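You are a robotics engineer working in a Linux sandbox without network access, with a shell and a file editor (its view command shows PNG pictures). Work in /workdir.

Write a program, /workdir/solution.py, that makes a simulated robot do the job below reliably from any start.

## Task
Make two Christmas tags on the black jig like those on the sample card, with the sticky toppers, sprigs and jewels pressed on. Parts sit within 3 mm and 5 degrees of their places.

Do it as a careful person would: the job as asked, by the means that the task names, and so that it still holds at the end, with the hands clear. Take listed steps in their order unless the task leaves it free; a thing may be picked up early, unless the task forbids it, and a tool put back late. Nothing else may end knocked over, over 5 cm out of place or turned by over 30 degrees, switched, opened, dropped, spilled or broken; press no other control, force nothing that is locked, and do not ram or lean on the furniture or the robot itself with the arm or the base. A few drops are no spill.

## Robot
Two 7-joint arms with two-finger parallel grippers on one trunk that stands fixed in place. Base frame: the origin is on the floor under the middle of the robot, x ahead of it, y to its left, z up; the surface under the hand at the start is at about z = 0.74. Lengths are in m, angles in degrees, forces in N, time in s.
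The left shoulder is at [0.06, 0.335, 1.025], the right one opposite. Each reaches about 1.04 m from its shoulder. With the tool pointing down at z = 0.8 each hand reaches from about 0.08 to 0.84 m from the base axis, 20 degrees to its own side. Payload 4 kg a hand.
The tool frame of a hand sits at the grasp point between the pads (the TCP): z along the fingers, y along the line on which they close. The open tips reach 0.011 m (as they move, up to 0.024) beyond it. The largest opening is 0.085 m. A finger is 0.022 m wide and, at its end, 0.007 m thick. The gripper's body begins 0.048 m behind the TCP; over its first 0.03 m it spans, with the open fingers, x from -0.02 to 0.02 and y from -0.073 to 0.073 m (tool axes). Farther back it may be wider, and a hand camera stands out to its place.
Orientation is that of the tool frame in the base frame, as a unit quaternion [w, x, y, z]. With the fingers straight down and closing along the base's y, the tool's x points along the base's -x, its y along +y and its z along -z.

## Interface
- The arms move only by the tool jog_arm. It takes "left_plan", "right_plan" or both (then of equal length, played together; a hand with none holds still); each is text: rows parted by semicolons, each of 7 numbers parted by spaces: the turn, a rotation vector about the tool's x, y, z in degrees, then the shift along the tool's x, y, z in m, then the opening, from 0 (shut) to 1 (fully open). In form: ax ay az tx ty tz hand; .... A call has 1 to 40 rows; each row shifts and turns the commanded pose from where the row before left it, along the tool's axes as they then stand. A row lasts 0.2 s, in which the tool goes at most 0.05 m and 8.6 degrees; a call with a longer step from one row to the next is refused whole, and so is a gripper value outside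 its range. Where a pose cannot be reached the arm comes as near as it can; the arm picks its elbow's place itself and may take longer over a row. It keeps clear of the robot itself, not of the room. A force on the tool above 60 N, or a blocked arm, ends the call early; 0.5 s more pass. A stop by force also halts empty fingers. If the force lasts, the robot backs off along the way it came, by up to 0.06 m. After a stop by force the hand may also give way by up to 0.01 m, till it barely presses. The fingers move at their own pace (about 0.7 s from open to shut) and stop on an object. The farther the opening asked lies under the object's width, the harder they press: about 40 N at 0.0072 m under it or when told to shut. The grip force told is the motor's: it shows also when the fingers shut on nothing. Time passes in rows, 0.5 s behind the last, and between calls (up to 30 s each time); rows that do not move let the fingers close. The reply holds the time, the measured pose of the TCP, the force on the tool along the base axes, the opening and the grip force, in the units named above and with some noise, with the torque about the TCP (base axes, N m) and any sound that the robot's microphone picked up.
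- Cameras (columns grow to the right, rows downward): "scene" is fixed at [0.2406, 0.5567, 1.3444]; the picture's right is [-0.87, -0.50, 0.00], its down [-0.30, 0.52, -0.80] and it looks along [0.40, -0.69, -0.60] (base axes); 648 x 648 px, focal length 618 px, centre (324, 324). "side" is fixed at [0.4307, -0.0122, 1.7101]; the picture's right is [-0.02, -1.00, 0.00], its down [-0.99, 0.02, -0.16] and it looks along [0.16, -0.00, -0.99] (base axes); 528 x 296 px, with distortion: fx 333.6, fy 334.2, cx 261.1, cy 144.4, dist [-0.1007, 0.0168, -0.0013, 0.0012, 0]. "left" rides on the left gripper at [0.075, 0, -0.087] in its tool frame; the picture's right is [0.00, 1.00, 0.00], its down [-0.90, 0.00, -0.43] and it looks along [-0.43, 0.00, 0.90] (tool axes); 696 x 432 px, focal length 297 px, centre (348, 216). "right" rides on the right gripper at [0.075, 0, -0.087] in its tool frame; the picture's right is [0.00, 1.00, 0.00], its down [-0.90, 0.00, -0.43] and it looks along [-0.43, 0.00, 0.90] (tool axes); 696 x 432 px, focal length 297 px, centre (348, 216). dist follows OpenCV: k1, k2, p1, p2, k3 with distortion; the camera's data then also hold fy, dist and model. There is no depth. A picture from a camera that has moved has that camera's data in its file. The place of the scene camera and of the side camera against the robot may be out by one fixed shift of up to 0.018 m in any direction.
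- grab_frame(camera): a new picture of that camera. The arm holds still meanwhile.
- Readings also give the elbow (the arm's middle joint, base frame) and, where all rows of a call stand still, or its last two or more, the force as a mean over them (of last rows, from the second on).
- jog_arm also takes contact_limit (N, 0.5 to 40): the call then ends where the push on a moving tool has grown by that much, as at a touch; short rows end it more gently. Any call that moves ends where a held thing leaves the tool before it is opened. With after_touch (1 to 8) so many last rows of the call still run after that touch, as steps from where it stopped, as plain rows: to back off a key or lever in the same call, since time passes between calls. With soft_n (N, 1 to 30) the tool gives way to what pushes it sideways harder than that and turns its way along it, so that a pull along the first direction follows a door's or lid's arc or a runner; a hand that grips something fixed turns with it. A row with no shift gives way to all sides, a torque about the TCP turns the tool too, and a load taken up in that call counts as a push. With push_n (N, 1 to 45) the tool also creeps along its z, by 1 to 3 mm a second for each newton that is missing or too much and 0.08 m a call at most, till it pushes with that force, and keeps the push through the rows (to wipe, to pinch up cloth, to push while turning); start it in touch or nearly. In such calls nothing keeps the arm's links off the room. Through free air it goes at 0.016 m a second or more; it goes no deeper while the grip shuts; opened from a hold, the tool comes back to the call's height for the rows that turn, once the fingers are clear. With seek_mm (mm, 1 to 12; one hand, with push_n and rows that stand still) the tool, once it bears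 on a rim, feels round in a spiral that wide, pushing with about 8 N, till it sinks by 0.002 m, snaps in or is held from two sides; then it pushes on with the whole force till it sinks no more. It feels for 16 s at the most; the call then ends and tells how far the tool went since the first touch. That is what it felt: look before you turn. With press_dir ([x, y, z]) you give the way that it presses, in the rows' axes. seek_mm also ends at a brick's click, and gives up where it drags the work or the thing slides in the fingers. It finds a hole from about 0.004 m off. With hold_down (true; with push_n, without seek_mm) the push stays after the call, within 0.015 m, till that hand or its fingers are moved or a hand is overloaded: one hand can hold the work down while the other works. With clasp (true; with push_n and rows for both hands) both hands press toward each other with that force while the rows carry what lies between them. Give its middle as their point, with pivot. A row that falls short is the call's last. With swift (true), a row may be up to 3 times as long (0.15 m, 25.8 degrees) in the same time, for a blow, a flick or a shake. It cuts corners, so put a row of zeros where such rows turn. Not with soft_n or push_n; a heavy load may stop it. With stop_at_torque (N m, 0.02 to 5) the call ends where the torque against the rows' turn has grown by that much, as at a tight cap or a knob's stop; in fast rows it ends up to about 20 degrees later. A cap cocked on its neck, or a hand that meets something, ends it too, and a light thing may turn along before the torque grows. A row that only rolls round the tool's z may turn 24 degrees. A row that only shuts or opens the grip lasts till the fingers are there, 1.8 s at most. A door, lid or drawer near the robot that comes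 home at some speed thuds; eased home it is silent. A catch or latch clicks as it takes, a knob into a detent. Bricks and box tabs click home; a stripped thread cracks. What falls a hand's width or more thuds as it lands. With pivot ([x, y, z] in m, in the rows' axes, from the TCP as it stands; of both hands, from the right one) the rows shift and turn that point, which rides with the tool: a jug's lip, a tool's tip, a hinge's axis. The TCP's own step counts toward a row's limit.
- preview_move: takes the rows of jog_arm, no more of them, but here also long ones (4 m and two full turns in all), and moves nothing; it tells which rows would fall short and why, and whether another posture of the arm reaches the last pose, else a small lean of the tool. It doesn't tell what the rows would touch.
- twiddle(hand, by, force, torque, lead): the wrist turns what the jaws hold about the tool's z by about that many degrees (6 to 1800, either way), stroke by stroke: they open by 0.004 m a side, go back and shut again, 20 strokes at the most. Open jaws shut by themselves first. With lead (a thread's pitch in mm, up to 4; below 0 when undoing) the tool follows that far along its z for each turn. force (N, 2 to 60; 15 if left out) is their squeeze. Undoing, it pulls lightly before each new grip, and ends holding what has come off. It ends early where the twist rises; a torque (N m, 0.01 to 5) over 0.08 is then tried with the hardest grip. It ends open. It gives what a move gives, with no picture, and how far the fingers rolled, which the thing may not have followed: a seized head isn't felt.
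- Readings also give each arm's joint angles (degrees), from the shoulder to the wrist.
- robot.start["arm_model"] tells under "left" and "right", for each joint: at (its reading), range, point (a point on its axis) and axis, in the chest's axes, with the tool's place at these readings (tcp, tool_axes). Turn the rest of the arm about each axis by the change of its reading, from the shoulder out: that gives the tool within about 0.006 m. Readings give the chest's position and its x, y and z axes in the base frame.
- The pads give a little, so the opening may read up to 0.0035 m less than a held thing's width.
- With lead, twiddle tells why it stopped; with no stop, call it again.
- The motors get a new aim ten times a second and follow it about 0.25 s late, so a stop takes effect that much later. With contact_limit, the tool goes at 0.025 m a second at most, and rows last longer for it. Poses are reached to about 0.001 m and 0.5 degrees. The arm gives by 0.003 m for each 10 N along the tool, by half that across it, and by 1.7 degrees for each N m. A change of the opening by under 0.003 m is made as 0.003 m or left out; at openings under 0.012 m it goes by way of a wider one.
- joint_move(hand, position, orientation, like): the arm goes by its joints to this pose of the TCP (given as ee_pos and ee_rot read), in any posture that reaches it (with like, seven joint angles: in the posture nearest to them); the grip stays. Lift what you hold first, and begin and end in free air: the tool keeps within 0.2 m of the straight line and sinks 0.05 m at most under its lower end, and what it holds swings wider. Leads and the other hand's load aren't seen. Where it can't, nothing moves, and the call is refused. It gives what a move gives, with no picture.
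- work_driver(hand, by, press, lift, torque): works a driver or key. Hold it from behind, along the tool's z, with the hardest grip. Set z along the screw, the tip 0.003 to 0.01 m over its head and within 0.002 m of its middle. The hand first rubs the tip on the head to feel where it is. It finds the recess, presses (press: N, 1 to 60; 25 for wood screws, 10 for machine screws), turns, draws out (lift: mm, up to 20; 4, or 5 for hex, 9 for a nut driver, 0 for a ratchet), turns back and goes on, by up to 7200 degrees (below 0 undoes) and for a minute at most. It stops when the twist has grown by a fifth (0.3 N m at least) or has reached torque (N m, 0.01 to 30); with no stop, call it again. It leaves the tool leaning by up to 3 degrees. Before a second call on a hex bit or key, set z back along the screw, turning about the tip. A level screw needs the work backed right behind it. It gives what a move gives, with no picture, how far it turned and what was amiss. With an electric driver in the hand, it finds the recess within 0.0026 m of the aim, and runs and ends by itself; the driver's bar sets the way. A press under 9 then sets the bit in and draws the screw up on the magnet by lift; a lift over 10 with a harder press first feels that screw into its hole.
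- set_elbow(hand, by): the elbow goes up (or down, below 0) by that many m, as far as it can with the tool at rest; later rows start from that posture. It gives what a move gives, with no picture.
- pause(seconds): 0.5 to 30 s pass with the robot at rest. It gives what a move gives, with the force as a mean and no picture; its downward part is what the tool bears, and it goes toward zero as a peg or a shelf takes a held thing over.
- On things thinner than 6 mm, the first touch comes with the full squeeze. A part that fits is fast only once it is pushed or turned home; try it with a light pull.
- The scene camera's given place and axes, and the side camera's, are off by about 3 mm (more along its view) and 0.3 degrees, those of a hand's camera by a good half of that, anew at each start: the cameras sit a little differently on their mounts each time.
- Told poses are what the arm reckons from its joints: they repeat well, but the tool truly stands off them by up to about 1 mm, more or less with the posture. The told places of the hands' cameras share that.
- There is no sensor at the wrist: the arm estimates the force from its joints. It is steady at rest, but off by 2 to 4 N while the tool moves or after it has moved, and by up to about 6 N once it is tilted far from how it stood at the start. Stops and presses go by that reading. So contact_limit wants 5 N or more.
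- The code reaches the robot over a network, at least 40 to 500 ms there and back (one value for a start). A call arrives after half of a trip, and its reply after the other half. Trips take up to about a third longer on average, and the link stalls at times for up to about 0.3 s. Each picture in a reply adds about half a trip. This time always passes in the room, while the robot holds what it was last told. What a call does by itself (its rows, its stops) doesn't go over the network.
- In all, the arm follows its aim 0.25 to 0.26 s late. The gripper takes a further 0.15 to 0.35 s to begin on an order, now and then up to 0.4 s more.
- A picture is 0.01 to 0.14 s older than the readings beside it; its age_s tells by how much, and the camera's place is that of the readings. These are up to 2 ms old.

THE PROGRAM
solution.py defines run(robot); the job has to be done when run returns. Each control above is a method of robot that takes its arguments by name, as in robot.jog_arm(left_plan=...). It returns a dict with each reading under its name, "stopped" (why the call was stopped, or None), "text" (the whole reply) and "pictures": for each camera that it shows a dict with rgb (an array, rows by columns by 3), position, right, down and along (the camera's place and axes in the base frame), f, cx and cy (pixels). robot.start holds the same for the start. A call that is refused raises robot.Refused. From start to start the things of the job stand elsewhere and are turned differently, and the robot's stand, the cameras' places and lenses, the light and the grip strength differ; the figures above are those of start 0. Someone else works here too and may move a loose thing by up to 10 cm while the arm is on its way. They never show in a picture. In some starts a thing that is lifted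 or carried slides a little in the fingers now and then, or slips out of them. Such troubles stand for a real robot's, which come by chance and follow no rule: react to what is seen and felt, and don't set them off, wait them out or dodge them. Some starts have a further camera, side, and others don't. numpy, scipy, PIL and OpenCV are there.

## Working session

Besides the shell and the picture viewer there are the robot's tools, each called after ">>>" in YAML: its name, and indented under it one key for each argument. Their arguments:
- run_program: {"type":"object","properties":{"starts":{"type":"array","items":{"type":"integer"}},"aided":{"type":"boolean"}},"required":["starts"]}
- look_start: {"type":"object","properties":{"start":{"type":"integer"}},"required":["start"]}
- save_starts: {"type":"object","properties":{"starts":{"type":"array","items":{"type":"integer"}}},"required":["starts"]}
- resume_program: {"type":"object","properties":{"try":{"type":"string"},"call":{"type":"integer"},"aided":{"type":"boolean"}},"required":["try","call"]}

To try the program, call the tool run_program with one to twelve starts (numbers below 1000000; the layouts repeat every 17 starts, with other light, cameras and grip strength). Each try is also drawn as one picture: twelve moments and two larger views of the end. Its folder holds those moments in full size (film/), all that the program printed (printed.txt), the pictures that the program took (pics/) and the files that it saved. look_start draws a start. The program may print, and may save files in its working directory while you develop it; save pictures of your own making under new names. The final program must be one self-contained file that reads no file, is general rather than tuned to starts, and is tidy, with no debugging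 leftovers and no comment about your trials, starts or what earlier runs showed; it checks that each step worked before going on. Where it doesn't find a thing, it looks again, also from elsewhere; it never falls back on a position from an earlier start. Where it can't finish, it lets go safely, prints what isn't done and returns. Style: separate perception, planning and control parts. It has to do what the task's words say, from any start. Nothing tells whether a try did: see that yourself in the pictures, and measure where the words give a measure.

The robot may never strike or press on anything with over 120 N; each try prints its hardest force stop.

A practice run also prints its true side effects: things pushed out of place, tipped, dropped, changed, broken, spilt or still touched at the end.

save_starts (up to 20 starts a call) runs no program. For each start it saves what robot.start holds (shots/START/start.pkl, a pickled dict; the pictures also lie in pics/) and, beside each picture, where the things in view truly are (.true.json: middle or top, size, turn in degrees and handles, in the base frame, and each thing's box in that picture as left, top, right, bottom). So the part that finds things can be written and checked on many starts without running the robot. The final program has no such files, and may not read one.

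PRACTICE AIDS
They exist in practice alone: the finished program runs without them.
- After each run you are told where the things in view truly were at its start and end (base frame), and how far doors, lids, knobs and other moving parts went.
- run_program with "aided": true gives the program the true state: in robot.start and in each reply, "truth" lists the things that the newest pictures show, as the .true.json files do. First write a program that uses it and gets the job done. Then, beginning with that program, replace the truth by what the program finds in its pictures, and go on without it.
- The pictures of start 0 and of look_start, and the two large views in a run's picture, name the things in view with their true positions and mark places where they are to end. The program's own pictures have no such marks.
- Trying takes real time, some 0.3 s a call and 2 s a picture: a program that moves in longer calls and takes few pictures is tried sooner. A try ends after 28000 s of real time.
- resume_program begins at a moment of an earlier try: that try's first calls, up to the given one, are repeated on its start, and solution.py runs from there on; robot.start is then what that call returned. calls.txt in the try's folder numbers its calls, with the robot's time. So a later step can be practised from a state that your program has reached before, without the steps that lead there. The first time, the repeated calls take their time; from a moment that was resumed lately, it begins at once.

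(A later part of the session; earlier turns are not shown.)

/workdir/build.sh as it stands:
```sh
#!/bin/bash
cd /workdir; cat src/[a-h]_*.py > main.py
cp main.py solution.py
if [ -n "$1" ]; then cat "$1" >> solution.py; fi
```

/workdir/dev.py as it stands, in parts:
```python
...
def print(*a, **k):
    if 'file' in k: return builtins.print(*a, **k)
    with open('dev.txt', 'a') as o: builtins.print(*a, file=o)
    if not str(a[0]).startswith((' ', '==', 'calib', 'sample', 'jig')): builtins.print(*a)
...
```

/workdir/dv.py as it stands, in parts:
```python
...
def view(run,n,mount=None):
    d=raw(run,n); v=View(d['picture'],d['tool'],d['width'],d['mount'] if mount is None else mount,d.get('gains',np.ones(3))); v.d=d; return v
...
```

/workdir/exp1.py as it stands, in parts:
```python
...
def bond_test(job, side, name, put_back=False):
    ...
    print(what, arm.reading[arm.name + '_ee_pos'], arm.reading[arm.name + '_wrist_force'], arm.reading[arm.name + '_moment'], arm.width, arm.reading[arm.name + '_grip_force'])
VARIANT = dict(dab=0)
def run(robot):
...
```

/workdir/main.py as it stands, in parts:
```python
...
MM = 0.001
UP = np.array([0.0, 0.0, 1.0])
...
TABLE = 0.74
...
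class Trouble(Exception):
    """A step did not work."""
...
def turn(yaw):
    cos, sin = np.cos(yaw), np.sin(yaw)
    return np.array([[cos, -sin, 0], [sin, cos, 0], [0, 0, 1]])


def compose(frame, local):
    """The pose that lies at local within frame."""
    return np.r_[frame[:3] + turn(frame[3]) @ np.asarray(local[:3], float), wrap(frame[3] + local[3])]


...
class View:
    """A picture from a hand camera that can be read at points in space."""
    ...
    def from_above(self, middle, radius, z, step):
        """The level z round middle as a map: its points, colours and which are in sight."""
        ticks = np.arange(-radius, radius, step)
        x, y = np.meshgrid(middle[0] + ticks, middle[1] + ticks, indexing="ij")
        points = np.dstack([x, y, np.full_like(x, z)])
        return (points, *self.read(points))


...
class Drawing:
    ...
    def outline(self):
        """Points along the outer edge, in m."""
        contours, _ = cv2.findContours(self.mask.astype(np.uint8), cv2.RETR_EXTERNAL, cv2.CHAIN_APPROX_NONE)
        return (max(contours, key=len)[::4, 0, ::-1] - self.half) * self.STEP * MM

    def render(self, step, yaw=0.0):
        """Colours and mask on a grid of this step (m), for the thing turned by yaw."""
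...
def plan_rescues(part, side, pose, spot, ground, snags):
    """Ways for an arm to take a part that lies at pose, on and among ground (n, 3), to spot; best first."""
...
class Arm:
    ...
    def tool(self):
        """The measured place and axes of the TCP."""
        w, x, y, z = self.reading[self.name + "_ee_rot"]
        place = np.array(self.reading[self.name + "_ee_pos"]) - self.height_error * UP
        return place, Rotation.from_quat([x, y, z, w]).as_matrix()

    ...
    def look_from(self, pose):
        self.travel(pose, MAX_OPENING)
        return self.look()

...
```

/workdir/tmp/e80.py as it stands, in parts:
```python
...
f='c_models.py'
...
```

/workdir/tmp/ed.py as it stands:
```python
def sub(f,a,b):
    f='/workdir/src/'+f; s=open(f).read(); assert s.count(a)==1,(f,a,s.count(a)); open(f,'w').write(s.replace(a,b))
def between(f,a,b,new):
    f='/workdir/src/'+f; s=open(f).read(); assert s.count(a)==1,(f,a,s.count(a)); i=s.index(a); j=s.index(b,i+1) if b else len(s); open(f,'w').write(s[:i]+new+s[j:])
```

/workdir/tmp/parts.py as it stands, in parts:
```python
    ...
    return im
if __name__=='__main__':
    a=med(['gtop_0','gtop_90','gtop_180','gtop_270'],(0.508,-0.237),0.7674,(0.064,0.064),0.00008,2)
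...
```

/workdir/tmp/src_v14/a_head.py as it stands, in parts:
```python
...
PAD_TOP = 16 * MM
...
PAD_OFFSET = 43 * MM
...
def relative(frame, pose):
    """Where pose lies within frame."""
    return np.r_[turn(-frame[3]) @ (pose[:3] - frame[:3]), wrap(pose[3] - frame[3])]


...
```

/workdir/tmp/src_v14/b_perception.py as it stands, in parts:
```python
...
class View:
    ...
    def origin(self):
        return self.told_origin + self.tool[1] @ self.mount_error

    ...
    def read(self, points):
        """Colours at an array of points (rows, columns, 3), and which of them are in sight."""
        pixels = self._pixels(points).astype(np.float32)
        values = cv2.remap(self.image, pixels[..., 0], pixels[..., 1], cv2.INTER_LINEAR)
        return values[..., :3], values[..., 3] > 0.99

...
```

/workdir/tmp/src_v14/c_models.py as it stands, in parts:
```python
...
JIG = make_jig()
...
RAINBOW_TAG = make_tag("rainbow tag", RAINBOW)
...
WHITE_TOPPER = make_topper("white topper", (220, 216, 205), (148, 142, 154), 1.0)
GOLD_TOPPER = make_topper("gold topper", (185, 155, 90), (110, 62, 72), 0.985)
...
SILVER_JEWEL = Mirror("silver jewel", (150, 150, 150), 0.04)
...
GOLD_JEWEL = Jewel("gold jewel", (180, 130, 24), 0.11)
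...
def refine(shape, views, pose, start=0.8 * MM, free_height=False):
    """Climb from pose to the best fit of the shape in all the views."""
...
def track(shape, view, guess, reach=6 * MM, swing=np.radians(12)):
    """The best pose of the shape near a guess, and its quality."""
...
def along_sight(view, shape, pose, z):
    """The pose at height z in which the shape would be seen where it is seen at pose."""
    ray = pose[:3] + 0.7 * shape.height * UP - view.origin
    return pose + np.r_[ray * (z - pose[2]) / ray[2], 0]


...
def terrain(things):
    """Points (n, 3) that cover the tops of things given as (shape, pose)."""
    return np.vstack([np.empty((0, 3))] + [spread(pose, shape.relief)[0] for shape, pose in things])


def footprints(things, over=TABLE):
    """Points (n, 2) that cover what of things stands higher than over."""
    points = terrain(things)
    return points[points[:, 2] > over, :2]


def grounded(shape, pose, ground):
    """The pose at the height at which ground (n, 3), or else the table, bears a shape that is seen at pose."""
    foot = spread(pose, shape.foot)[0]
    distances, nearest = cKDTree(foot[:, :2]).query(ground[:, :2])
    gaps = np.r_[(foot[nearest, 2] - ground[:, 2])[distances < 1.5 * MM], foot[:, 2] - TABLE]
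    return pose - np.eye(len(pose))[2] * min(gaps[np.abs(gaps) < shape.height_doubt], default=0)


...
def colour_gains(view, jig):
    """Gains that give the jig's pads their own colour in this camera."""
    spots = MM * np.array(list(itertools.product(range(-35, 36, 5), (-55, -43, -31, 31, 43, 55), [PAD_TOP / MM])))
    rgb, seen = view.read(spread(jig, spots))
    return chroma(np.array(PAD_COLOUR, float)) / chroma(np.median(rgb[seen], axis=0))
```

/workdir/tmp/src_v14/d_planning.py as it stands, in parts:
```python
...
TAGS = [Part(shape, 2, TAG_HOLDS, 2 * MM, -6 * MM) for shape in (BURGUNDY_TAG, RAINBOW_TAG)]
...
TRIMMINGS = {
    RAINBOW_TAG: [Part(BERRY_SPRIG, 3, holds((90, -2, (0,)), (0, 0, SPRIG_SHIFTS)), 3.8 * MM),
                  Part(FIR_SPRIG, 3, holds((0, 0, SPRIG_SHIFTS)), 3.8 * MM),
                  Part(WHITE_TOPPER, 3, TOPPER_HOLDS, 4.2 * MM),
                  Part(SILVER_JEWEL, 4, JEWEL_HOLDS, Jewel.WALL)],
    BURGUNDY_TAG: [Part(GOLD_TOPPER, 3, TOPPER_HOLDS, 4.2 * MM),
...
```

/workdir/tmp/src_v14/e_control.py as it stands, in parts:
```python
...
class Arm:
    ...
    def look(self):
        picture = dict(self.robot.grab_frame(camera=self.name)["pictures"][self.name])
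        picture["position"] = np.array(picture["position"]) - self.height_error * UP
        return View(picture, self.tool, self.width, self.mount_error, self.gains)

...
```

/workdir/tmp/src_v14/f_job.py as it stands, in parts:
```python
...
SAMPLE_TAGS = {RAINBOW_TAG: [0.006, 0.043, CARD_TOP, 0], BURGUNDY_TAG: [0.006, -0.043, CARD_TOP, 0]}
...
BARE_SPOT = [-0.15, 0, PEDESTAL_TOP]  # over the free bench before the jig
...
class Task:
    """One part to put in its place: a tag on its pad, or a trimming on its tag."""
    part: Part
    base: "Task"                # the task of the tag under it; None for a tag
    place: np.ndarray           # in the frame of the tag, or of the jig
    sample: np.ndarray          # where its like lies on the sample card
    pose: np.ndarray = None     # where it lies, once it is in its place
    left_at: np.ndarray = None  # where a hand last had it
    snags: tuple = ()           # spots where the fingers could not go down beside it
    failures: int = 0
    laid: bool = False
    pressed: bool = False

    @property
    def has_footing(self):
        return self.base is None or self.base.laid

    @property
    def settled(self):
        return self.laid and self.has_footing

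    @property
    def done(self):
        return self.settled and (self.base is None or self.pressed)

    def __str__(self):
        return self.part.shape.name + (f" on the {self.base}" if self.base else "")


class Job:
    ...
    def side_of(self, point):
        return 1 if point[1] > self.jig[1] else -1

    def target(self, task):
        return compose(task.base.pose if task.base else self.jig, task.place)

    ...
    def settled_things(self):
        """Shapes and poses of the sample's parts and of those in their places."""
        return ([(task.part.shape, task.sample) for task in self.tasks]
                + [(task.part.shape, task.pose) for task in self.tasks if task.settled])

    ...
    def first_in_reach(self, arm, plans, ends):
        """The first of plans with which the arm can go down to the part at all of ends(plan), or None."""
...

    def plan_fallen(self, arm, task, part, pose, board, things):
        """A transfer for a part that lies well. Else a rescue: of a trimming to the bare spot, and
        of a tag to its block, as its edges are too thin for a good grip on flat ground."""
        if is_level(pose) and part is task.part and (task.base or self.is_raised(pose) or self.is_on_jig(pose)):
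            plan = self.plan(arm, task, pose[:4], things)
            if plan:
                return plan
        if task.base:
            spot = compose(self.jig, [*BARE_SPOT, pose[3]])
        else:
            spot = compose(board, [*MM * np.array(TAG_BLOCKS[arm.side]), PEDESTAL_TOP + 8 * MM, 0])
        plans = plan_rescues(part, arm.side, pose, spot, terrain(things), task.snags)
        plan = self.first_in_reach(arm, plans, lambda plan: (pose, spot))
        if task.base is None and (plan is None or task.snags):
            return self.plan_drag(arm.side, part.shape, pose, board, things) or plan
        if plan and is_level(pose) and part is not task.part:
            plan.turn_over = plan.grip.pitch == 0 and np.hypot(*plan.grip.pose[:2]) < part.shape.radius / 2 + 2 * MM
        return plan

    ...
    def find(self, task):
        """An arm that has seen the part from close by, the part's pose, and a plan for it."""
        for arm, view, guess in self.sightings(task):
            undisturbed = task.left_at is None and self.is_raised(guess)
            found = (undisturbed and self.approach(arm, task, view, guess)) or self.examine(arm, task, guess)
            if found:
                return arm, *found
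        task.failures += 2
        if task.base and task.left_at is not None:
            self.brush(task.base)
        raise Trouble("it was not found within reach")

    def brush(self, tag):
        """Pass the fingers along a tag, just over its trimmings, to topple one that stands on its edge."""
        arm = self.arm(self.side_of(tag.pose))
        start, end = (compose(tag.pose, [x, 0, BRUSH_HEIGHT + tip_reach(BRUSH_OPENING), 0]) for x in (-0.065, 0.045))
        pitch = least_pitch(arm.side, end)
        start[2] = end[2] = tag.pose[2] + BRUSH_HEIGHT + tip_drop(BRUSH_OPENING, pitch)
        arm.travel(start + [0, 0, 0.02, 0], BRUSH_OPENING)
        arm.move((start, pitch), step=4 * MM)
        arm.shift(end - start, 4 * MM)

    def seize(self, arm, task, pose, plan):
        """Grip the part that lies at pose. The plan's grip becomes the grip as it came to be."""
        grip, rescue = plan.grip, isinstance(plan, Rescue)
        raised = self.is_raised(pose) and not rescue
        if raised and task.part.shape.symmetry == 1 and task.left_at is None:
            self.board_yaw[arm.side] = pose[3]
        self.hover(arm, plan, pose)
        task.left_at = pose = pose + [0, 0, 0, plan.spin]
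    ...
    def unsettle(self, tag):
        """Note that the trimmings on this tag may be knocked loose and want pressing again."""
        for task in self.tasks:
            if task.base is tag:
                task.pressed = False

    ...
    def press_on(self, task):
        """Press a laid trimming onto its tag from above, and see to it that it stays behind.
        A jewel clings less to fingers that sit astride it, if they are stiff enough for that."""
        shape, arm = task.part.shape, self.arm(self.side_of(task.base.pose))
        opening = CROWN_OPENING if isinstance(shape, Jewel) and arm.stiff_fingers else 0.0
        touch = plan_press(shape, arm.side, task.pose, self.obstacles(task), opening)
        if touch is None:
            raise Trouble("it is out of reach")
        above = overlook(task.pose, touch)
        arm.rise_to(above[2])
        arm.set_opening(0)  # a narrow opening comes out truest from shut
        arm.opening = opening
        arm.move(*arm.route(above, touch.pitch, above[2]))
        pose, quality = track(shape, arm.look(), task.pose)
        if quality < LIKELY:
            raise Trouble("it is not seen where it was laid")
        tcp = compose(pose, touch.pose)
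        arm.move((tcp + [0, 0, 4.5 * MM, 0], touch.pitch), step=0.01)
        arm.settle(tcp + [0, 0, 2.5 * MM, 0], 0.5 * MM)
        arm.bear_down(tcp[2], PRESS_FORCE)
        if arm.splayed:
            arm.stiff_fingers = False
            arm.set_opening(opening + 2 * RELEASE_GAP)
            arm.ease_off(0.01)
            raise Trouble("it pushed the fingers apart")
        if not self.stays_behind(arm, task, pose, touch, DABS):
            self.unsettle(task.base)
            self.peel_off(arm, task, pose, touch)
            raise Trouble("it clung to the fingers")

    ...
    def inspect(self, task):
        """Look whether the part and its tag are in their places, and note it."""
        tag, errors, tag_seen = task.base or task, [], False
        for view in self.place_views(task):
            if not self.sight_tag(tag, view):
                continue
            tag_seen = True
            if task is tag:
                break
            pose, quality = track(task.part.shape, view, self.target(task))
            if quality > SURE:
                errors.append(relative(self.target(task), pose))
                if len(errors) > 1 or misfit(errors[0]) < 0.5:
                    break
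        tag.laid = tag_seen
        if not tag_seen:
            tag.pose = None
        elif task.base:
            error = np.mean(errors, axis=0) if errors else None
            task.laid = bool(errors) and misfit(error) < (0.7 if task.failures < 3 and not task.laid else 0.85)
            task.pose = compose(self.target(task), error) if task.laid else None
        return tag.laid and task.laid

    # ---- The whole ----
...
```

View /workdir/tmp/seq.png

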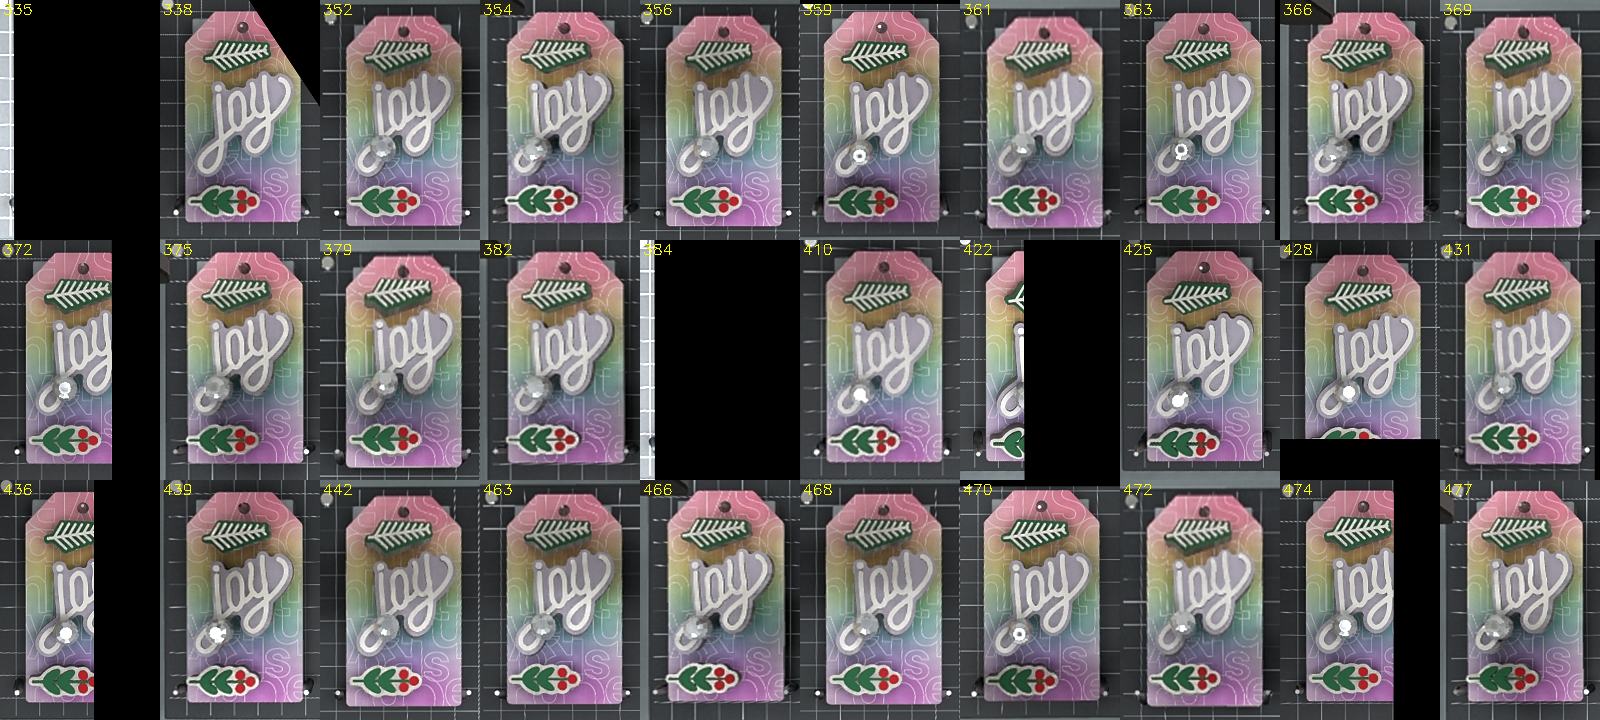

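```bash
cd /workdir && python3 - <<'EOF'
import glob
d='runs/111_start106'
pics=sorted(int(p.split('/')[-1].split('_')[0]) for p in glob.glob(d+'/pics/*.png')); pics=[p for p in pics if p>0]
calls=[l.split() for l in open(d+'/calls.txt')]; g=[c for c in calls if 'grab_frame' in c]
print(len(pics),len(g)); print([(p,c[0]) for p,c in zip(pics,g) if 315<p<365]); print([' '.join(c) for c in calls if c[0].isdigit() and 322<int(c[0])<340])
EOF
sed -n '/^class View/,/^def /p' src/b_perception.py; sed -n '/^def footprints/,/^def /p;/^def along_sight/,/^def /p' src/c_models.py; sed -n '/    def plan(self/,/    def approach/p' src/f_job.py
```

```text
391 391
[(317, '277'), (327, '287'), (332, '291'), (335, '294'), (338, '297'), (340, '299'), (352, '310'), (354, '312'), (356, '314'), (359, '316'), (361, '318'), (363, '320')]
['323 557.1 s grab_frame', '324 558.3 s jog_arm', '325 561.8 s jog_arm', '326 561.9 s grab_frame', '327 564.5 s jog_arm', '328 568.0 s jog_arm', '329 568.2 s grab_frame', '330 569.4 s jog_arm', '331 571.0 s jog_arm', '332 571.2 s grab_frame', '333 572.4 s jog_arm', '334 575.9 s jog_arm', '335 576.0 s grab_frame', '336 577.6 s jog_arm', '337 580.9 s jog_arm', '338 581.0 s grab_frame', '339 585.8 s jog_arm']
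class View:
    """A picture from a hand camera that can be read at points in space."""

    def __init__(self, picture, tool, opening, mount_error, gains):
        """tool is the TCP's place and axes, mount_error the camera's offset from its told place
        in tool axes, and gains undo its colour cast."""
        self.tool = tool
        self.axes = np.array([picture["right"], picture["down"], picture["along"]], float)
        self.told_origin = np.array(picture["position"], float)
        self.mount_error = mount_error
        self.focal = picture["f"]
        self.centre = np.array([picture["cx"], picture["cy"]]) - 0.5
        rgb = cv2.GaussianBlur((picture["rgb"] * gains).astype(np.float32), (0, 0), 0.6)
        self.image = np.dstack([rgb, self._past_the_gripper(rgb.shape[:2], opening)])

    @property
    def origin(self):
        return self.told_origin + self.tool[1] @ self.mount_error

    def _pixels(self, points):
        local = (points - self.origin) @ self.axes.T
        return local[..., :2] / np.maximum(local[..., 2:], 1e-3) * self.focal + self.centre

    def _past_the_gripper(self, shape, opening):
        """1 where the picture shows the room, 0 where it shows the gripper."""
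        gap, tip = opening / 2 - 0.5 * MM, tip_reach(opening)
        blocks = [((-0.02, 0.02), (-0.04, 0.04), (-0.07, -0.055))]
        for side in (-1, 1):
            blocks += [((-0.0115, 0.0115), (side * gap, side * (gap + 0.009)), (tip - 0.04, tip)),
                       ((-0.009, 0.009), (side * gap, side * (gap + 0.015)), (tip - 0.04, tip - 0.006)),
                       ((-0.015, 0.016), (side * (gap + 0.001), side * (gap + 0.018)), (-0.06, tip - 0.036)),
                       ((-0.02, 0.021), (side * (gap + 0.002), side * (gap + 0.036)), (-0.06, tip - 0.049))]
        mask = np.ones(shape, np.float32)
        for block in blocks:
            corners = np.array(list(itertools.product(*block))) @ self.tool[1].T + self.tool[0]
            cv2.fillConvexPoly(mask, cv2.convexHull(self._pixels(corners).round().astype(np.int32)), 0)
        return mask

    def read(self, points):
        """Colours at an array of points (rows, columns, 3), and which of them are in sight."""
        pixels = self._pixels(points).astype(np.float32)
        values = cv2.remap(self.image, pixels[..., 0], pixels[..., 1], cv2.INTER_LINEAR)
        return values[..., :3], values[..., 3] > 0.99

    def from_above(self, middle, radius, z, step):
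        """The level z round middle as a map: its points, colours and which are in sight."""
        ticks = np.arange(-radius, radius, step)
        x, y = np.meshgrid(middle[0] + ticks, middle[1] + ticks, indexing="ij")
        points = np.dstack([x, y, np.full_like(x, z)])
        return (points, *self.read(points))


def chroma(rgb):
def along_sight(view, shape, pose, z):
    """The pose at height z in which the shape would be seen where it is seen at pose."""
    ray = pose[:3] + 0.7 * shape.height * UP - view.origin
    return pose + np.r_[ray * (z - pose[2]) / ray[2], 0]


def triangulate(shape, sightings):
def footprints(things, over=TABLE):
    """Points (n, 2) that cover what of things stands higher than over."""
    points = terrain(things)
    return points[points[:, 2] > over, :2]


def grounded(shape, pose, ground):
    def plan(self, arm, task, source, things):
        """The best transfer that the arm can make past things that stand round the part, or None."""
        target, fixed = self.target(task), self.obstacles(task)
        near_source = np.vstack([fixed, footprints(things, source[2] + 1.5 * MM), *task.snags])
        plans = plan_transfers(task.part, arm.side, source, target, near_source, fixed, self.is_raised(source))
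        return self.first_in_reach(arm, plans, lambda plan: (source + [0, 0, 0, plan.spin], target))

    def approach(self, arm, task, view, guess):
```

```bash
cd /workdir && sed -n '/^def grounded/,/^def /p' src/c_models.py; grep -n "^def " src/c_models.py | tail -12; cat > tmp/e112.py <<'EOF'
from ed import *
sub('c_models.py','def triangulate(shape','''def newcomer(shape, before, after, base, base_pose, z):
    """The pose at height z of a round shape that has come onto a base between two views from one place, or None."""
    (points, old, was_seen), (_, new, seen) = (
        view.from_above(base_pose, base.radius, z + 0.7 * shape.height, shape.map_step) for view in (before, after))
    seen = seen & was_seen & (np.abs((points - base_pose[:3]) @ turn(base_pose[3])[:, 1]) < base.outline[:, 1].max())
    ratio = np.log((new + 20) / (old + 20))
    change = np.linalg.norm(ratio - np.median(ratio[seen], axis=0), axis=-1)
    changed = np.clip(change / np.median(change[seen]) / 2 - 1, 0, 1) * seen
    disc = shape.drawing.render(shape.map_step)[1].astype(np.float32)
    share = cv2.filter2D(changed, -1, disc / disc.sum())
    best = np.unravel_index(np.argmax(share), share.shape)
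    return np.r_[points[best][:2], z, base_pose[3]] if share[best] > 0.6 else None


def triangulate(shape''')
sub('f_job.py','''    failures: int = 0
''','''    portrait: tuple = None      # of a tag: a hand's pose and its view from there, when all on it was in order
    failures: int = 0
''')
sub('f_job.py','''        plans = plan_rescues(part, arm.side, pose, spot, terrain(things), task.snags)
        plan = self.first_in_reach(arm, plans, lambda plan: (pose, spot))
''','''        plan = self.plan_rescue(arm, task, part, pose, spot, terrain(things))
''')
sub('f_job.py','''    def plan_fallen(self''','''    def plan_rescue(self, arm, task, part, pose, spot, ground):
        plans = plan_rescues(part, arm.side, pose, spot, ground, task.snags)
        return self.first_in_reach(arm, plans, lambda plan: (pose, spot))

    def plan_fallen(self''')
sub('f_job.py','''        task.failures += 2
        if task.base and task.left_at is not None:
            self.brush(task.base)
        raise Trouble("it was not found within reach")
''','''        if task.base and task.left_at is not None:
            found = isinstance(task.part.shape, Jewel) and self.find_by_change(task)
            if found:
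                return found
            self.brush(task.base)
        task.failures += 2
        raise Trouble("it was not found within reach")

    def find_by_change(self, task):
        """As find, or None, for a jewel that fell on a topper of its own colour: by what has changed on the tag."""
        tag, shape, (station, before) = task.base, task.part.shape, task.base.portrait
        arm = self.arm(self.side_of(tag.pose))
        level = self.target(task)[2] + WHITE_TOPPER.height
        pose = newcomer(shape, before, arm.look_from(station), tag.part.shape, tag.pose, level)
        if pose is None:
            return None
        ground = terrain([(JIG, self.jig), *self.settled_things()])
        pose = grounded(shape, pose, ground)
        plan = self.plan_rescue(arm, task, task.part, pose, compose(self.jig, [*BARE_SPOT, 0]), ground)
        return plan and (arm, pose[:4], plan)
''')
sub('f_job.py','''        return tag.laid and task.laid
''','''        in_order = tag.laid and task.laid
        if in_order:
            tag.portrait = self.arms[self.side_of(tag.pose)].pose, view
        return in_order
''')
EOF
(cd tmp && python3 e112.py) && ./build.sh && cat > tmp/nc.py <<'EOF'
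import sys; sys.path[:0]=['/workdir']
import glob,json,cv2,numpy as np
from main import *
num=lambda p:int(p.split('/')[-1].split('_')[0])
def load(f,mount=np.zeros(3)):
    c=json.load(open(f[:-3]+'json')); c['rgb']=cv2.imread(f)[...,::-1]
    r,d,a=(np.array(c[k]) for k in('right','down','along')); A=np.c_[-.904*d-.427*a,r,-.427*d+.904*a]
    return View(c,(np.array(c['position'])-A@[.075,0,-.087],A),.085,mount,np.ones(3))
if __name__=='__main__':
    fs=sorted(glob.glob('runs/111_start106/pics/*_left.png'),key=num); C={num(f):json.load(open(f[:-3]+'json')) for f in fs}
    print([(n,c['position'],round(c['right'][1])) for n,c in C.items() if 0<n<60 or 215<n<330])
    tag=np.array([.574,-.081,.756,0]); F=lambda n:'runs/111_start106/pics/%03d_left.png'%n
    for a in C:
        for b in C:
            if 150<a<330<b<760 and C[a]['position'][2]>.9 and np.linalg.norm(np.subtract(C[a]['position'],C[b]['position']))<.018 and np.dot(C[a]['right'],C[b]['right'])>.99 and abs(C[a]['position'][1]+.081)<.02:
                print(a,b,np.subtract(C[a]['position'],C[b]['position']).round(4),newcomer(SILVER_JEWEL,load(F(a)),load(F(b)),RAINBOW_TAG,tag,.7622))
EOF
./py tmp/nc.py | cut -c1-1500 | tail -22
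```

```text
def grounded(shape, pose, ground):
    """The pose at the height at which ground (n, 3), or else the table, bears a shape that is seen at pose."""
    foot = spread(pose, shape.foot)[0]
    distances, nearest = cKDTree(foot[:, :2]).query(ground[:, :2])
    gaps = np.r_[(foot[nearest, 2] - ground[:, 2])[distances < 1.5 * MM], foot[:, 2] - TABLE]
    return pose - np.eye(len(pose))[2] * min(gaps[np.abs(gaps) < shape.height_doubt], default=0)


def read_trimmings(tag, shapes, views, guess):
556:def along_sight(view, shape, pose, z):
562:def triangulate(shape, sightings):
572:def locate(shape, views, middle, allowed):
589:def agreed_poses(shape, views, middle, radius, count, allowed=lambda pose: True):
601:def surface(shape, pose, step=0.5 * MM):
608:def share_followed(points, before, after):
617:def came_along(shape, pose, tag, before, after):
625:def terrain(things):
630:def footprints(things, over=TABLE):
636:def grounded(shape, pose, ground):
644:def read_trimmings(tag, shapes, views, guess):
663:def colour_gains(view, jig):
183 524 [-0.0016 -0.0102  0.0099] [ 0.59638477 -0.07901523  0.7622      0.        ]
183 545 [-0.003   0.0134  0.0008] [ 0.59878477 -0.07961523  0.7622      0.        ]
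183 549 [-0.0037 -0.0166  0.0004] [ 0.59878477 -0.07961523  0.7622      0.        ]
183 638 [0.014  0.0039 0.0028] [ 0.61318477 -0.06521523  0.7622      0.        ]
183 650 [0.0083 0.0073 0.0022] [ 0.61438477 -0.06701523  0.7622      0.        ]
183 657 [-0.0175  0.003   0.0003] [ 0.59818477 -0.07841523  0.7622      0.        ]
183 670 [0.0116 0.005  0.0095] None
183 700 [0.0134 0.0038 0.0027] [ 0.61078477 -0.06401523  0.7622      0.        ]
183 719 [0.0133 0.0046 0.003 ] [ 0.61318477 -0.06401523  0.7622      0.        ]
209 653 [0.0168 0.0019 0.    ] None
209 657 [0.0172 0.0014 0.    ] None
209 695 [ 0.0167  0.0016 -0.0002] None
209 697 [0.0165 0.0026 0.0002] None
209 722 [ 0.0161  0.0022 -0.0003] None
243 352 [ 0.0123  0.009  -0.0003] [ 0.61498477 -0.09101523  0.7622      0.        ]
243 463 [ 0.0128  0.0103 -0.0007] None
243 545 [0.0151 0.0094 0.0001] None
243 653 [ 0.0002 -0.0005 -0.0004] [ 0.60538477 -0.07781523  0.7622      0.        ]
243 657 [ 0.0006 -0.001  -0.0004] [ 0.60538477 -0.07781523  0.7622      0.        ]
243 695 [ 0.0001 -0.0008 -0.0006] [ 0.60838477 -0.07241523  0.7622      0.        ]
243 697 [-0.0001  0.0002 -0.0002] [ 0.60898477 -0.07541523  0.7622      0.        ]
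243 722 [-0.0005 -0.0002 -0.0007] [ 0.56098477 -0.07421523  0.7622      0.        ]
```

```bash
cd /workdir && ./py tmp/nc.py | head -1 | cut -c1-1400; cat > tmp/nc2.py <<'EOF'
import sys; sys.path[:0]=['/workdir/tmp']
from nc import *
tag=np.array([.574,-.081,.756,0]); F=lambda n:'runs/111_start106/pics/%03d_left.png'%n
M=lambda n: load(F(n)).from_above(tag,.06,.7667,.0006)[1][::-1,::-1]
old=M(243); top=[old]; bot=[old*0]
for n in (352,653,695,722):
    new=M(n); r=np.log((new+20)/(old+20)); ch=np.linalg.norm(r-np.median(r[:,55:145].reshape(-1,3),axis=0),axis=-1); print(np.median(ch[:,55:145]))
    top.append(new); bot.append(np.dstack([ch*400]*3)/1.5)
cv2.imwrite('tmp/seq.png',cv2.resize(np.clip(np.vstack([np.hstack(top),np.hstack(bot)])*1.5,0,255)[...,::-1].astype('u1'),None,fx=1.5,fy=1.5))
EOF
./py tmp/nc2.py
```

```text
[(40, [0.5002, -0.1248, 0.9538], 1), (43, [0.6479, -0.1241, 0.9542], -1), (45, [0.7803, -0.0804, 0.9391], -1), (48, [0.6682, -0.0808, 0.8496], 1), (51, [0.642, -0.081, 0.888], 1), (217, [0.4591, 0.0557, 0.8937], 1), (227, [0.5058, -0.085, 0.8805], 1), (239, [0.5068, -0.0859, 0.8696], 1), (243, [0.5289, -0.0812, 0.913], 1)]
0.10129942
0.12815297
0.09511559
0.16152528
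```

View /workdir/tmp/seq.png

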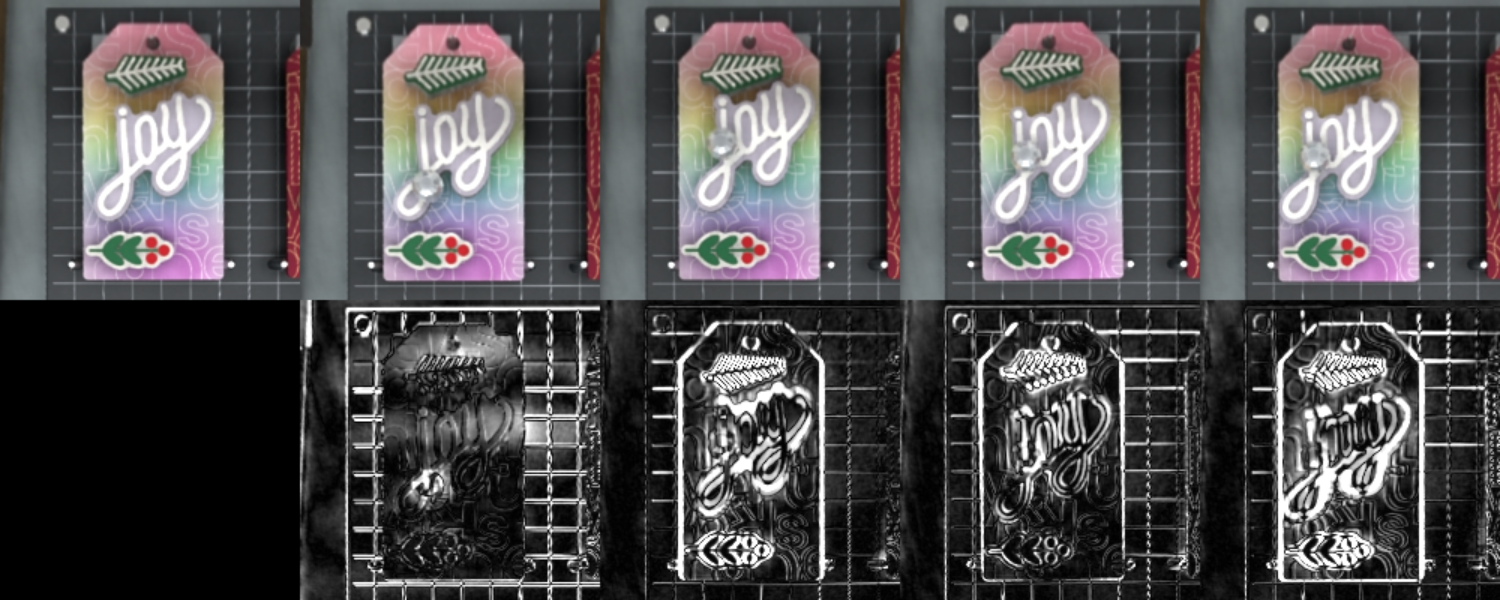

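```bash
cd /workdir && cat > tmp/e113.py <<'EOF'
from ed import *
between('c_models.py','def newcomer(','def triangulate(shape','''def newcomer(shape, before, after, base, pose):
    """Where a round shape has come to lie on a base near pose, between two views from one place; or None."""
    level, maps = pose[2] + base.height, []
    for view in (before, after):
        pose, _ = track(base, view, pose)
        points, rgb, _ = view.from_above(pose, base.radius + shape.radius, level, shape.map_step)
        maps.append(np.log(rgb + 20))
    ratio = maps[1] - maps[0]
    change = np.linalg.norm(ratio - ndimage.median_filter(ratio, (25, 25, 1)), axis=-1)
    on_base = cKDTree(footprints([(base, pose)])).query(points[..., :2])[0] < 1.5 * MM
    disc = shape.drawing.render(shape.map_step)[1].astype(np.float32)
    spot = cv2.filter2D(np.minimum(change, 0.3), -1, disc / disc.sum())[on_base]
    if spot.max() < 2 * np.median(spot) + 0.03:
        return None
    return along_sight(after, shape, np.r_[points[on_base][np.argmax(spot)] - 0.7 * shape.height * UP, 0], level)


''')
between('f_job.py','''        tag, shape, (station, before) = task.base''','''        if pose is None:
            return None
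        ground =''','''        shape, (station, before) = task.part.shape, task.base.portrait
        topper = max((other for other in self.tasks if other.base is task.base),
                     key=lambda other: other.part.shape.radius)
        if not topper.laid:
            return None
        arm = self.arm(self.side_of(topper.pose))
        pose = newcomer(shape, before, arm.look_from(station), topper.part.shape, topper.pose)
''')
EOF
(cd tmp && python3 e113.py) && ./build.sh && cat > tmp/nc3.py <<'EOF'
import sys; sys.path[:0]=['/workdir/tmp']
from nc import *
import main
f2=cv2.filter2D
def prof(fr,ev,arg):
    if ev=='return' and fr.f_code.co_name=='newcomer': s=fr.f_locals['spot']; print('   max %.3f med %.3f'%(s.max(),np.median(s)),end=' ')
top=np.array([.570,-.081,.758,0]); F=lambda n:'runs/111_start106/pics/%03d_left.png'%n
sys.setprofile(prof)
for n in (352,463,653,695,722): print(n,newcomer(SILVER_JEWEL,load(F(243)),load(F(n)),WHITE_TOPPER,top))
JIG={83:(.625,.075),88:(.625,.025),94:(.575,-.025),99:(.525,-.075)}
for s,(x,y) in JIG.items():
  for h,sg,J,T in(('left',1,SILVER_JEWEL,WHITE_TOPPER),('right',-1,GOLD_JEWEL,GOLD_TOPPER)):
    fs=[f for f in sorted(glob.glob(f'runs/111_start{s}/pics/*_{h}.png'),key=num) if np.linalg.norm(np.subtract(json.load(open(f[:-3]+'json'))['position'],(x-.047,y+sg*.043,.913)))<.004]
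    if len(fs)>1: print(s,h,num(fs[-2]),num(fs[-1]),newcomer(J,load(fs[-2]),load(fs[-1]),T,np.array([x-.005,y+sg*.043,.758,0])))
sys.setprofile(None)
rows=[];pl=[]
for n in (40,43):
    v=load(F(n)); p,_=track(main.JIG,v,np.array([.575,-.125,.74,0]),reach=.012,swing=.05); p=refine(main.JIG,[v],p,free_height=True); rows.append(np.c_[-v.tool[1],np.eye(3)[:,:2]]); pl.append(p[:3]-TABLE*UP); print(p)
print(np.linalg.lstsq(np.vstack(rows),np.concatenate(pl),rcond=None)[0])
EOF
./py tmp/nc3.py
```

```text
   max 0.254 med 0.057 352 [ 0.56005968 -0.07510247  0.7634      0.        ]
   max 0.255 med 0.060 463 [ 0.56089668 -0.07584362  0.7634      0.        ]
   max 0.232 med 0.078 653 [ 0.57285148 -0.06843843  0.7634      0.        ]
   max 0.239 med 0.091 695 [ 0.57109875 -0.07447738  0.7634      0.        ]
   max 0.227 med 0.080 722 [ 0.56980866 -0.06961042  0.7634      0.        ]
   max 0.076 med 0.043 83 left 224 387 None
   max 0.155 med 0.079 83 right 138 493 None
   max 0.076 med 0.044 88 left 238 382 None
   max 0.155 med 0.076 88 right 153 479 None
   max 0.078 med 0.049 94 left 231 378 None
   max 0.125 med 0.072 94 right 141 485 None
   max 0.110 med 0.051 99 left 232 384 None
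   max 0.142 med 0.071 99 right 141 487 None
[ 0.57394518 -0.12531676  0.7446      0.00192104]
[ 0.57526312 -0.12397114  0.7439      0.0036884 ]
[-0.00064458  0.00067429  0.00425333  0.57460526 -0.12467734]
```

```bash
cd /workdir && cat > tmp/e114.py <<'EOF'
from ed import *
between('f_job.py','    def plan_rescue(self','    def plan_fallen(self','')
sub('f_job.py','''        plan = self.plan_rescue(arm, task, part, pose, spot, terrain(things))
''','''        plans = plan_rescues(part, arm.side, pose, spot, terrain(things), task.snags)
        plan = self.first_in_reach(arm, plans, lambda plan: (pose, spot))
''')
between('f_job.py','''        if pose is None:
            return None
        ground =''','    def brush(','''        plan = pose is not None and self.plan(arm, task, pose, self.settled_things())
        if not plan:
            return None
        plan.gap *= 2
        return arm, pose, plan

''')
sub('f_job.py','np.vstack([fixed, footprints(things','np.vstack([footprints(things')
sub('f_job.py','''            self.unsettle(task.base)
            self.peel_off''','''            task.laid = False
            self.unsettle(task.base)
            self.peel_off''')
EOF
(cd tmp && python3 e114.py) && ./build.sh && sed -n '/^def track(/,/^def /p' src/c_models.py && cat > tmp/nc4.py <<'EOF'
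import sys; sys.path[:0]=['/workdir/tmp']
from nc import *
for s,(x,y) in {86:(.625,.025),88:(.625,.025)}.items():
  tag=np.array([x-.001,y+.043,.756,0]); out=[]
  for f in sorted(glob.glob(f'runs/111_start{s}/pics/*_left.png'),key=num)[-48:]:
    v=load(f)
    if not .9125<v.origin[2]<.917: continue
    t,q=track(RAINBOW_TAG,v,tag); p,q2=track(SILVER_JEWEL,v,compose(t,[-.0308,-.018,.002,0]))
    if q2>.4: out.append('%d %s q%.2f'%(num(f),(relative(t,p)[:2]*1e3).round(1),q2))
  print(s,'; '.join(out))
EOF
./py tmp/nc4.py; grep -h "^sample.*silver" runs/08[38]*/dev.txt | grep -o "silver([^)]*)" | tr '\n' ' '
```

```text
def track(shape, view, guess, reach=6 * MM, swing=np.radians(12)):
    """The best pose of the shape near a guess, and its quality."""
    step = 1.5 * MM if shape.is_large else 1 * MM
    shifts = step * np.arange(-int(reach / step), int(reach / step) + 1)
    poses = guess + np.array(list(itertools.product(shifts, shifts, [0], turns(shape, swing, 1.5 * step))))
    pose = refine(shape, [view], poses[np.argmax(scores(shape, view, poses, step))], step / 2)
    return pose, shape.quality(view, pose)


def track_held(shape, view, gripped, hand_yaw, floor):
86 387 [-29.9 -19.5] q0.97; 389 [-32.8 -18.7] q1.00; 422 [-28.2 -20.6] q0.77; 424 [-31.2 -19.4] q1.00; 442 [-28.3 -19.7] q0.82; 444 [-27.8 -19.5] q1.00; 446 [-28.2 -20.3] q0.97; 461 [-28.2 -20.4] q0.91; 476 [-27.9 -20.4] q1.00; 493 [-28.2 -18.7] q0.77
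88 346 [-31.7 -18.3] q1.00; 382 [-31.8 -18.2] q1.00; 397 [-31.4 -18.2] q0.97; 413 [-31.6 -18.2] q1.00
silver(-31.2 -18.0 0.0) silver(-31.0 -18.1 0.0) silver(-31.0 -18.2 0.0) silver(-31.1 -18.1 0.0) silver(-31.0 -18.0 0.0) silver(-31.2 -18.0 0.0) silver(-30.6 -18.0 0.0) silver(-31.0 -18.2 0.0) silver(-31.2 -18.1 0.0) silver(-30.8 -17.8 0.0) silver(-30.9 -18.1 0.0) silver(-30.9 -18.1 0.0) silver(-30.6 -18.1 0.0) silver(-31.1 -18.1 0.0) silver(-31.2 -18.0 0.0) silver(-31.0 -18.0 0.0) silver(-31.1 -17.9 0.0) silver(-31.1 -18.1 0.0) 
```

```bash
cd /workdir && cat > tmp/mk115.py <<'EOF'
import base64,json
d='runs/111_start106/pics/243_left.'
s=open('exp1.py').read(); s=s[:s.index("VARIANT = ")]
open('exp3.py','w').write(s+'''
import base64
PIC=%r; CAM=%r
def run(robot):
    job = Job(robot); job.jig = np.array([.5746, -.1247, .74, .003]); job.card = np.array([.735, -.125, .74, 0])
    arm = job.arms[1]; arm.mount_error = np.array([-.00064, .00067, .00425])
    c = dict(CAM, rgb=cv2.imdecode(np.frombuffer(base64.b64decode(PIC), 'u1'), 1)[..., ::-1])
    r, d, a = (np.array(c[k]) for k in ('right', 'down', 'along')); A = np.c_[-.904*d-.427*a, r, -.427*d+.904*a]
    tool = (np.array(c['position']) - A @ [.075, 0, -.087], A)
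    arm.gains = colour_gains(arm.look(), job.jig); print('gains', arm.gains)
    if np.abs(arm.gains / arm.gains.mean() - 1).max() > .1: arm.gains = np.ones(3)
    base = Task(TAGS[1], None, np.array([0, PAD_OFFSET, PAD_TOP, 0]), compose(job.card, SAMPLE_TAGS[RAINBOW_TAG])); job.tasks = [base]
    for part, (x, y, w) in zip(TRIMMINGS[RAINBOW_TAG], [(-40.8, 8.3, 0), (30.7, 3.2, 8.2), (-4.2, 0, 0), (-31, -18, 0)]):
        place = np.array([x * MM, y * MM, 2 * MM, np.radians(w)]); job.tasks.append(Task(part, base, place, compose(base.sample, place)))
    for t in job.tasks[:-1]: t.laid = True; t.left_at = t.pose = job.target(t)
    job.tasks[-1].left_at = job.target(job.tasks[-1]); job.tasks[-1].failures = 1
    base.portrait = np.r_[tool[0], 0], View(c, tool, .085, arm.mount_error, arm.gains)
    def none(task): del job.sightings; return []
    job.sightings = none; job.prepare = lambda: None
    f = job.find_by_change
    def g(task):
        r = f(task); print('by change', r and (r[1], r[2]), [t['centre'] for t in robot.grab_frame(camera='left')['truth'] if 'silver' in t['name']]); return r
    job.find_by_change = g
    job.run(); bond_test(job, 1, 'thick rainbow')
'''%(base64.b64encode(open(d+'png','rb').read()),json.load(open(d+'json'))))
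EOF
python3 tmp/mk115.py && ./build.sh exp3.py
```

```text
(no output)
```

>>> resume_program:
  try: "111_start106"
  call: 310
  aided: true

```text
start 106: the program ran to its end; ended at 1797 s after 697 calls; force stops 0; side effects: joy rainbow is still touched; picture: runs/112_start106/film.png
truly, at the start (base frame, m): thick rainbow tag middle [0.675, 0.081, 0.763], turned -93.0 degrees; white joy topper middle [0.523, 0.055, 0.765], turned -93.0 degrees; fir sprig middle [0.706, 0.008, 0.765], turned -93.0 degrees; berry sprig middle [0.652, 0.01, 0.765], turned -93.0 degrees; silver jewel middle [0.597, 0.012, 0.765], turned -93.0 degrees; thick burgundy tag middle [0.615, -0.358, 0.763], turned -101.0 degrees; gold joy topper middle [0.475, -0.296, 0.765], turned -101.0 degrees; gold jewel middle [0.664, -0.293, 0.765], turned -101.0 degrees; gold jewel middle [0.61, -0.282, 0.765], turned -101.0 degrees; gold jewel middle [0.556, -0.271, 0.765], turned -101.0 degrees; red album page middle [0.559, 0.23, 0.757], turned -90.0 degrees; rainbow trimmings board middle [0.608, 0.051, 0.751], turned -93.0 degrees; gold album cover middle [0.645, 0.23, 0.757], turned -90.0 degrees; page rest middle [0.645, 0.23, 0.748], turned -90.0 degrees; blue album page middle [0.731, 0.23, 0.757], turned -90.0 degrees; burgundy trimmings board middle [0.558, -0.313, 0.751], turned -101.0 degrees
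truly, at the end (base frame, m): thick rainbow tag middle [0.631, 0.201, 0.948], turned -90.0 degrees; white joy topper middle [0.627, 0.2, 0.945], turned -90.0 degrees; fir sprig middle [0.633, 0.204, 0.979], turned -89.0 degrees; berry sprig middle [0.62, 0.21, 0.908], turned -90.0 degrees; silver jewel middle [0.558, -0.068, 0.759], turned -91.0 degrees; thick burgundy tag middle [0.577, -0.163, 0.76], turned -85.0 degrees; gold joy topper middle [0.574, -0.164, 0.764], turned -85.0 degrees; gold jewel middle [0.606, -0.116, 0.751], turned 89.0 degrees; gold jewel middle [0.55, -0.182, 0.763], turned -85.0 degrees; gold jewel middle [0.535, -0.161, 0.762], turned -83.0 degrees; gold album cover middle [0.645, 0.23, 0.757], turned -90.0 degrees; red album page middle [0.559, 0.23, 0.757], turned -90.0 degrees; page rest middle [0.645, 0.23, 0.748], turned -90.0 degrees; blue album page middle [0.731, 0.23, 0.757], turned -90.0 degrees; rainbow trimmings board middle [0.608, 0.051, 0.751], turned -93.0 degrees; letter s block middle [0.545, -0.44, 0.752], turned -85.0 degrees
gains [0.82023457 0.97993819 1.2976293 ]
by change (array([ 0.55849905, -0.07226142,  0.7634    ,  0.        ]), Transfer(grip=Grip(pose=array([ 0.        ,  0.        ,  0.0252974 , -0.78539816]), pitch=np.float64(0.0), width=np.float64(0.011844038584874672)), gap=np.float64(0.007), spin=np.float64(0.0), offset=array([-0.00049497, -0.00049497,  0.        ,  0.        ]))) [[0.559, -0.073, 0.766]]
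silver jewel on the rainbow tag: it would not go down in its place
silver jewel on the rainbow tag: its tag is not on the pins
rainbow tag: the fingers met something on the way down
rainbow tag: the fingers did not close on it
rainbow tag: it would not go down in its place
rainbow tag: the fingers did not close on it
rainbow tag: it slipped from the fingers
rainbow tag: it had to be set straight first
rainbow tag: it would not go down in its place
rainbow tag: it would not go down in its place
rainbow tag: it would not go down in its place
rainbow tag: it would not go down in its place
Not done: both tags
BONDS tilt 80 moved on the tag, mm: white jo 0.0, fir spri 0.4, berry sp 0.4
```

```bash
cd /workdir && ls && cat build.sh && wc -l src/*.py && ls runs | tail -20
```

```text
ba.py
bond.py
build.sh
dev.py
dv.py
exp1.py
exp2.py
exp3.py
explore_lib.py
main.py
mkdrop.sh
mkstate.py
pics
py
runs
shots
solution.py
src
start0
tmp
tools.py
#!/bin/bash
cd /workdir; cat src/[a-h]_*.py > main.py
cp main.py solution.py
if [ -n "$1" ]; then cat "$1" >> solution.py; fi
   115 src/a_head.py
   134 src/b_perception.py
   686 src/c_models.py
   309 src/d_planning.py
   318 src/e_control.py
   644 src/f_job.py
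  2206 total
102_start79
103_start69
104_start69
105_start69
106_start69
107_start69
108_start69
109_start69
110_start69
111_start106
111_start115
111_start83
111_start86
111_start88
111_start91
111_start93
111_start94
111_start97
111_start99
112_start106
```

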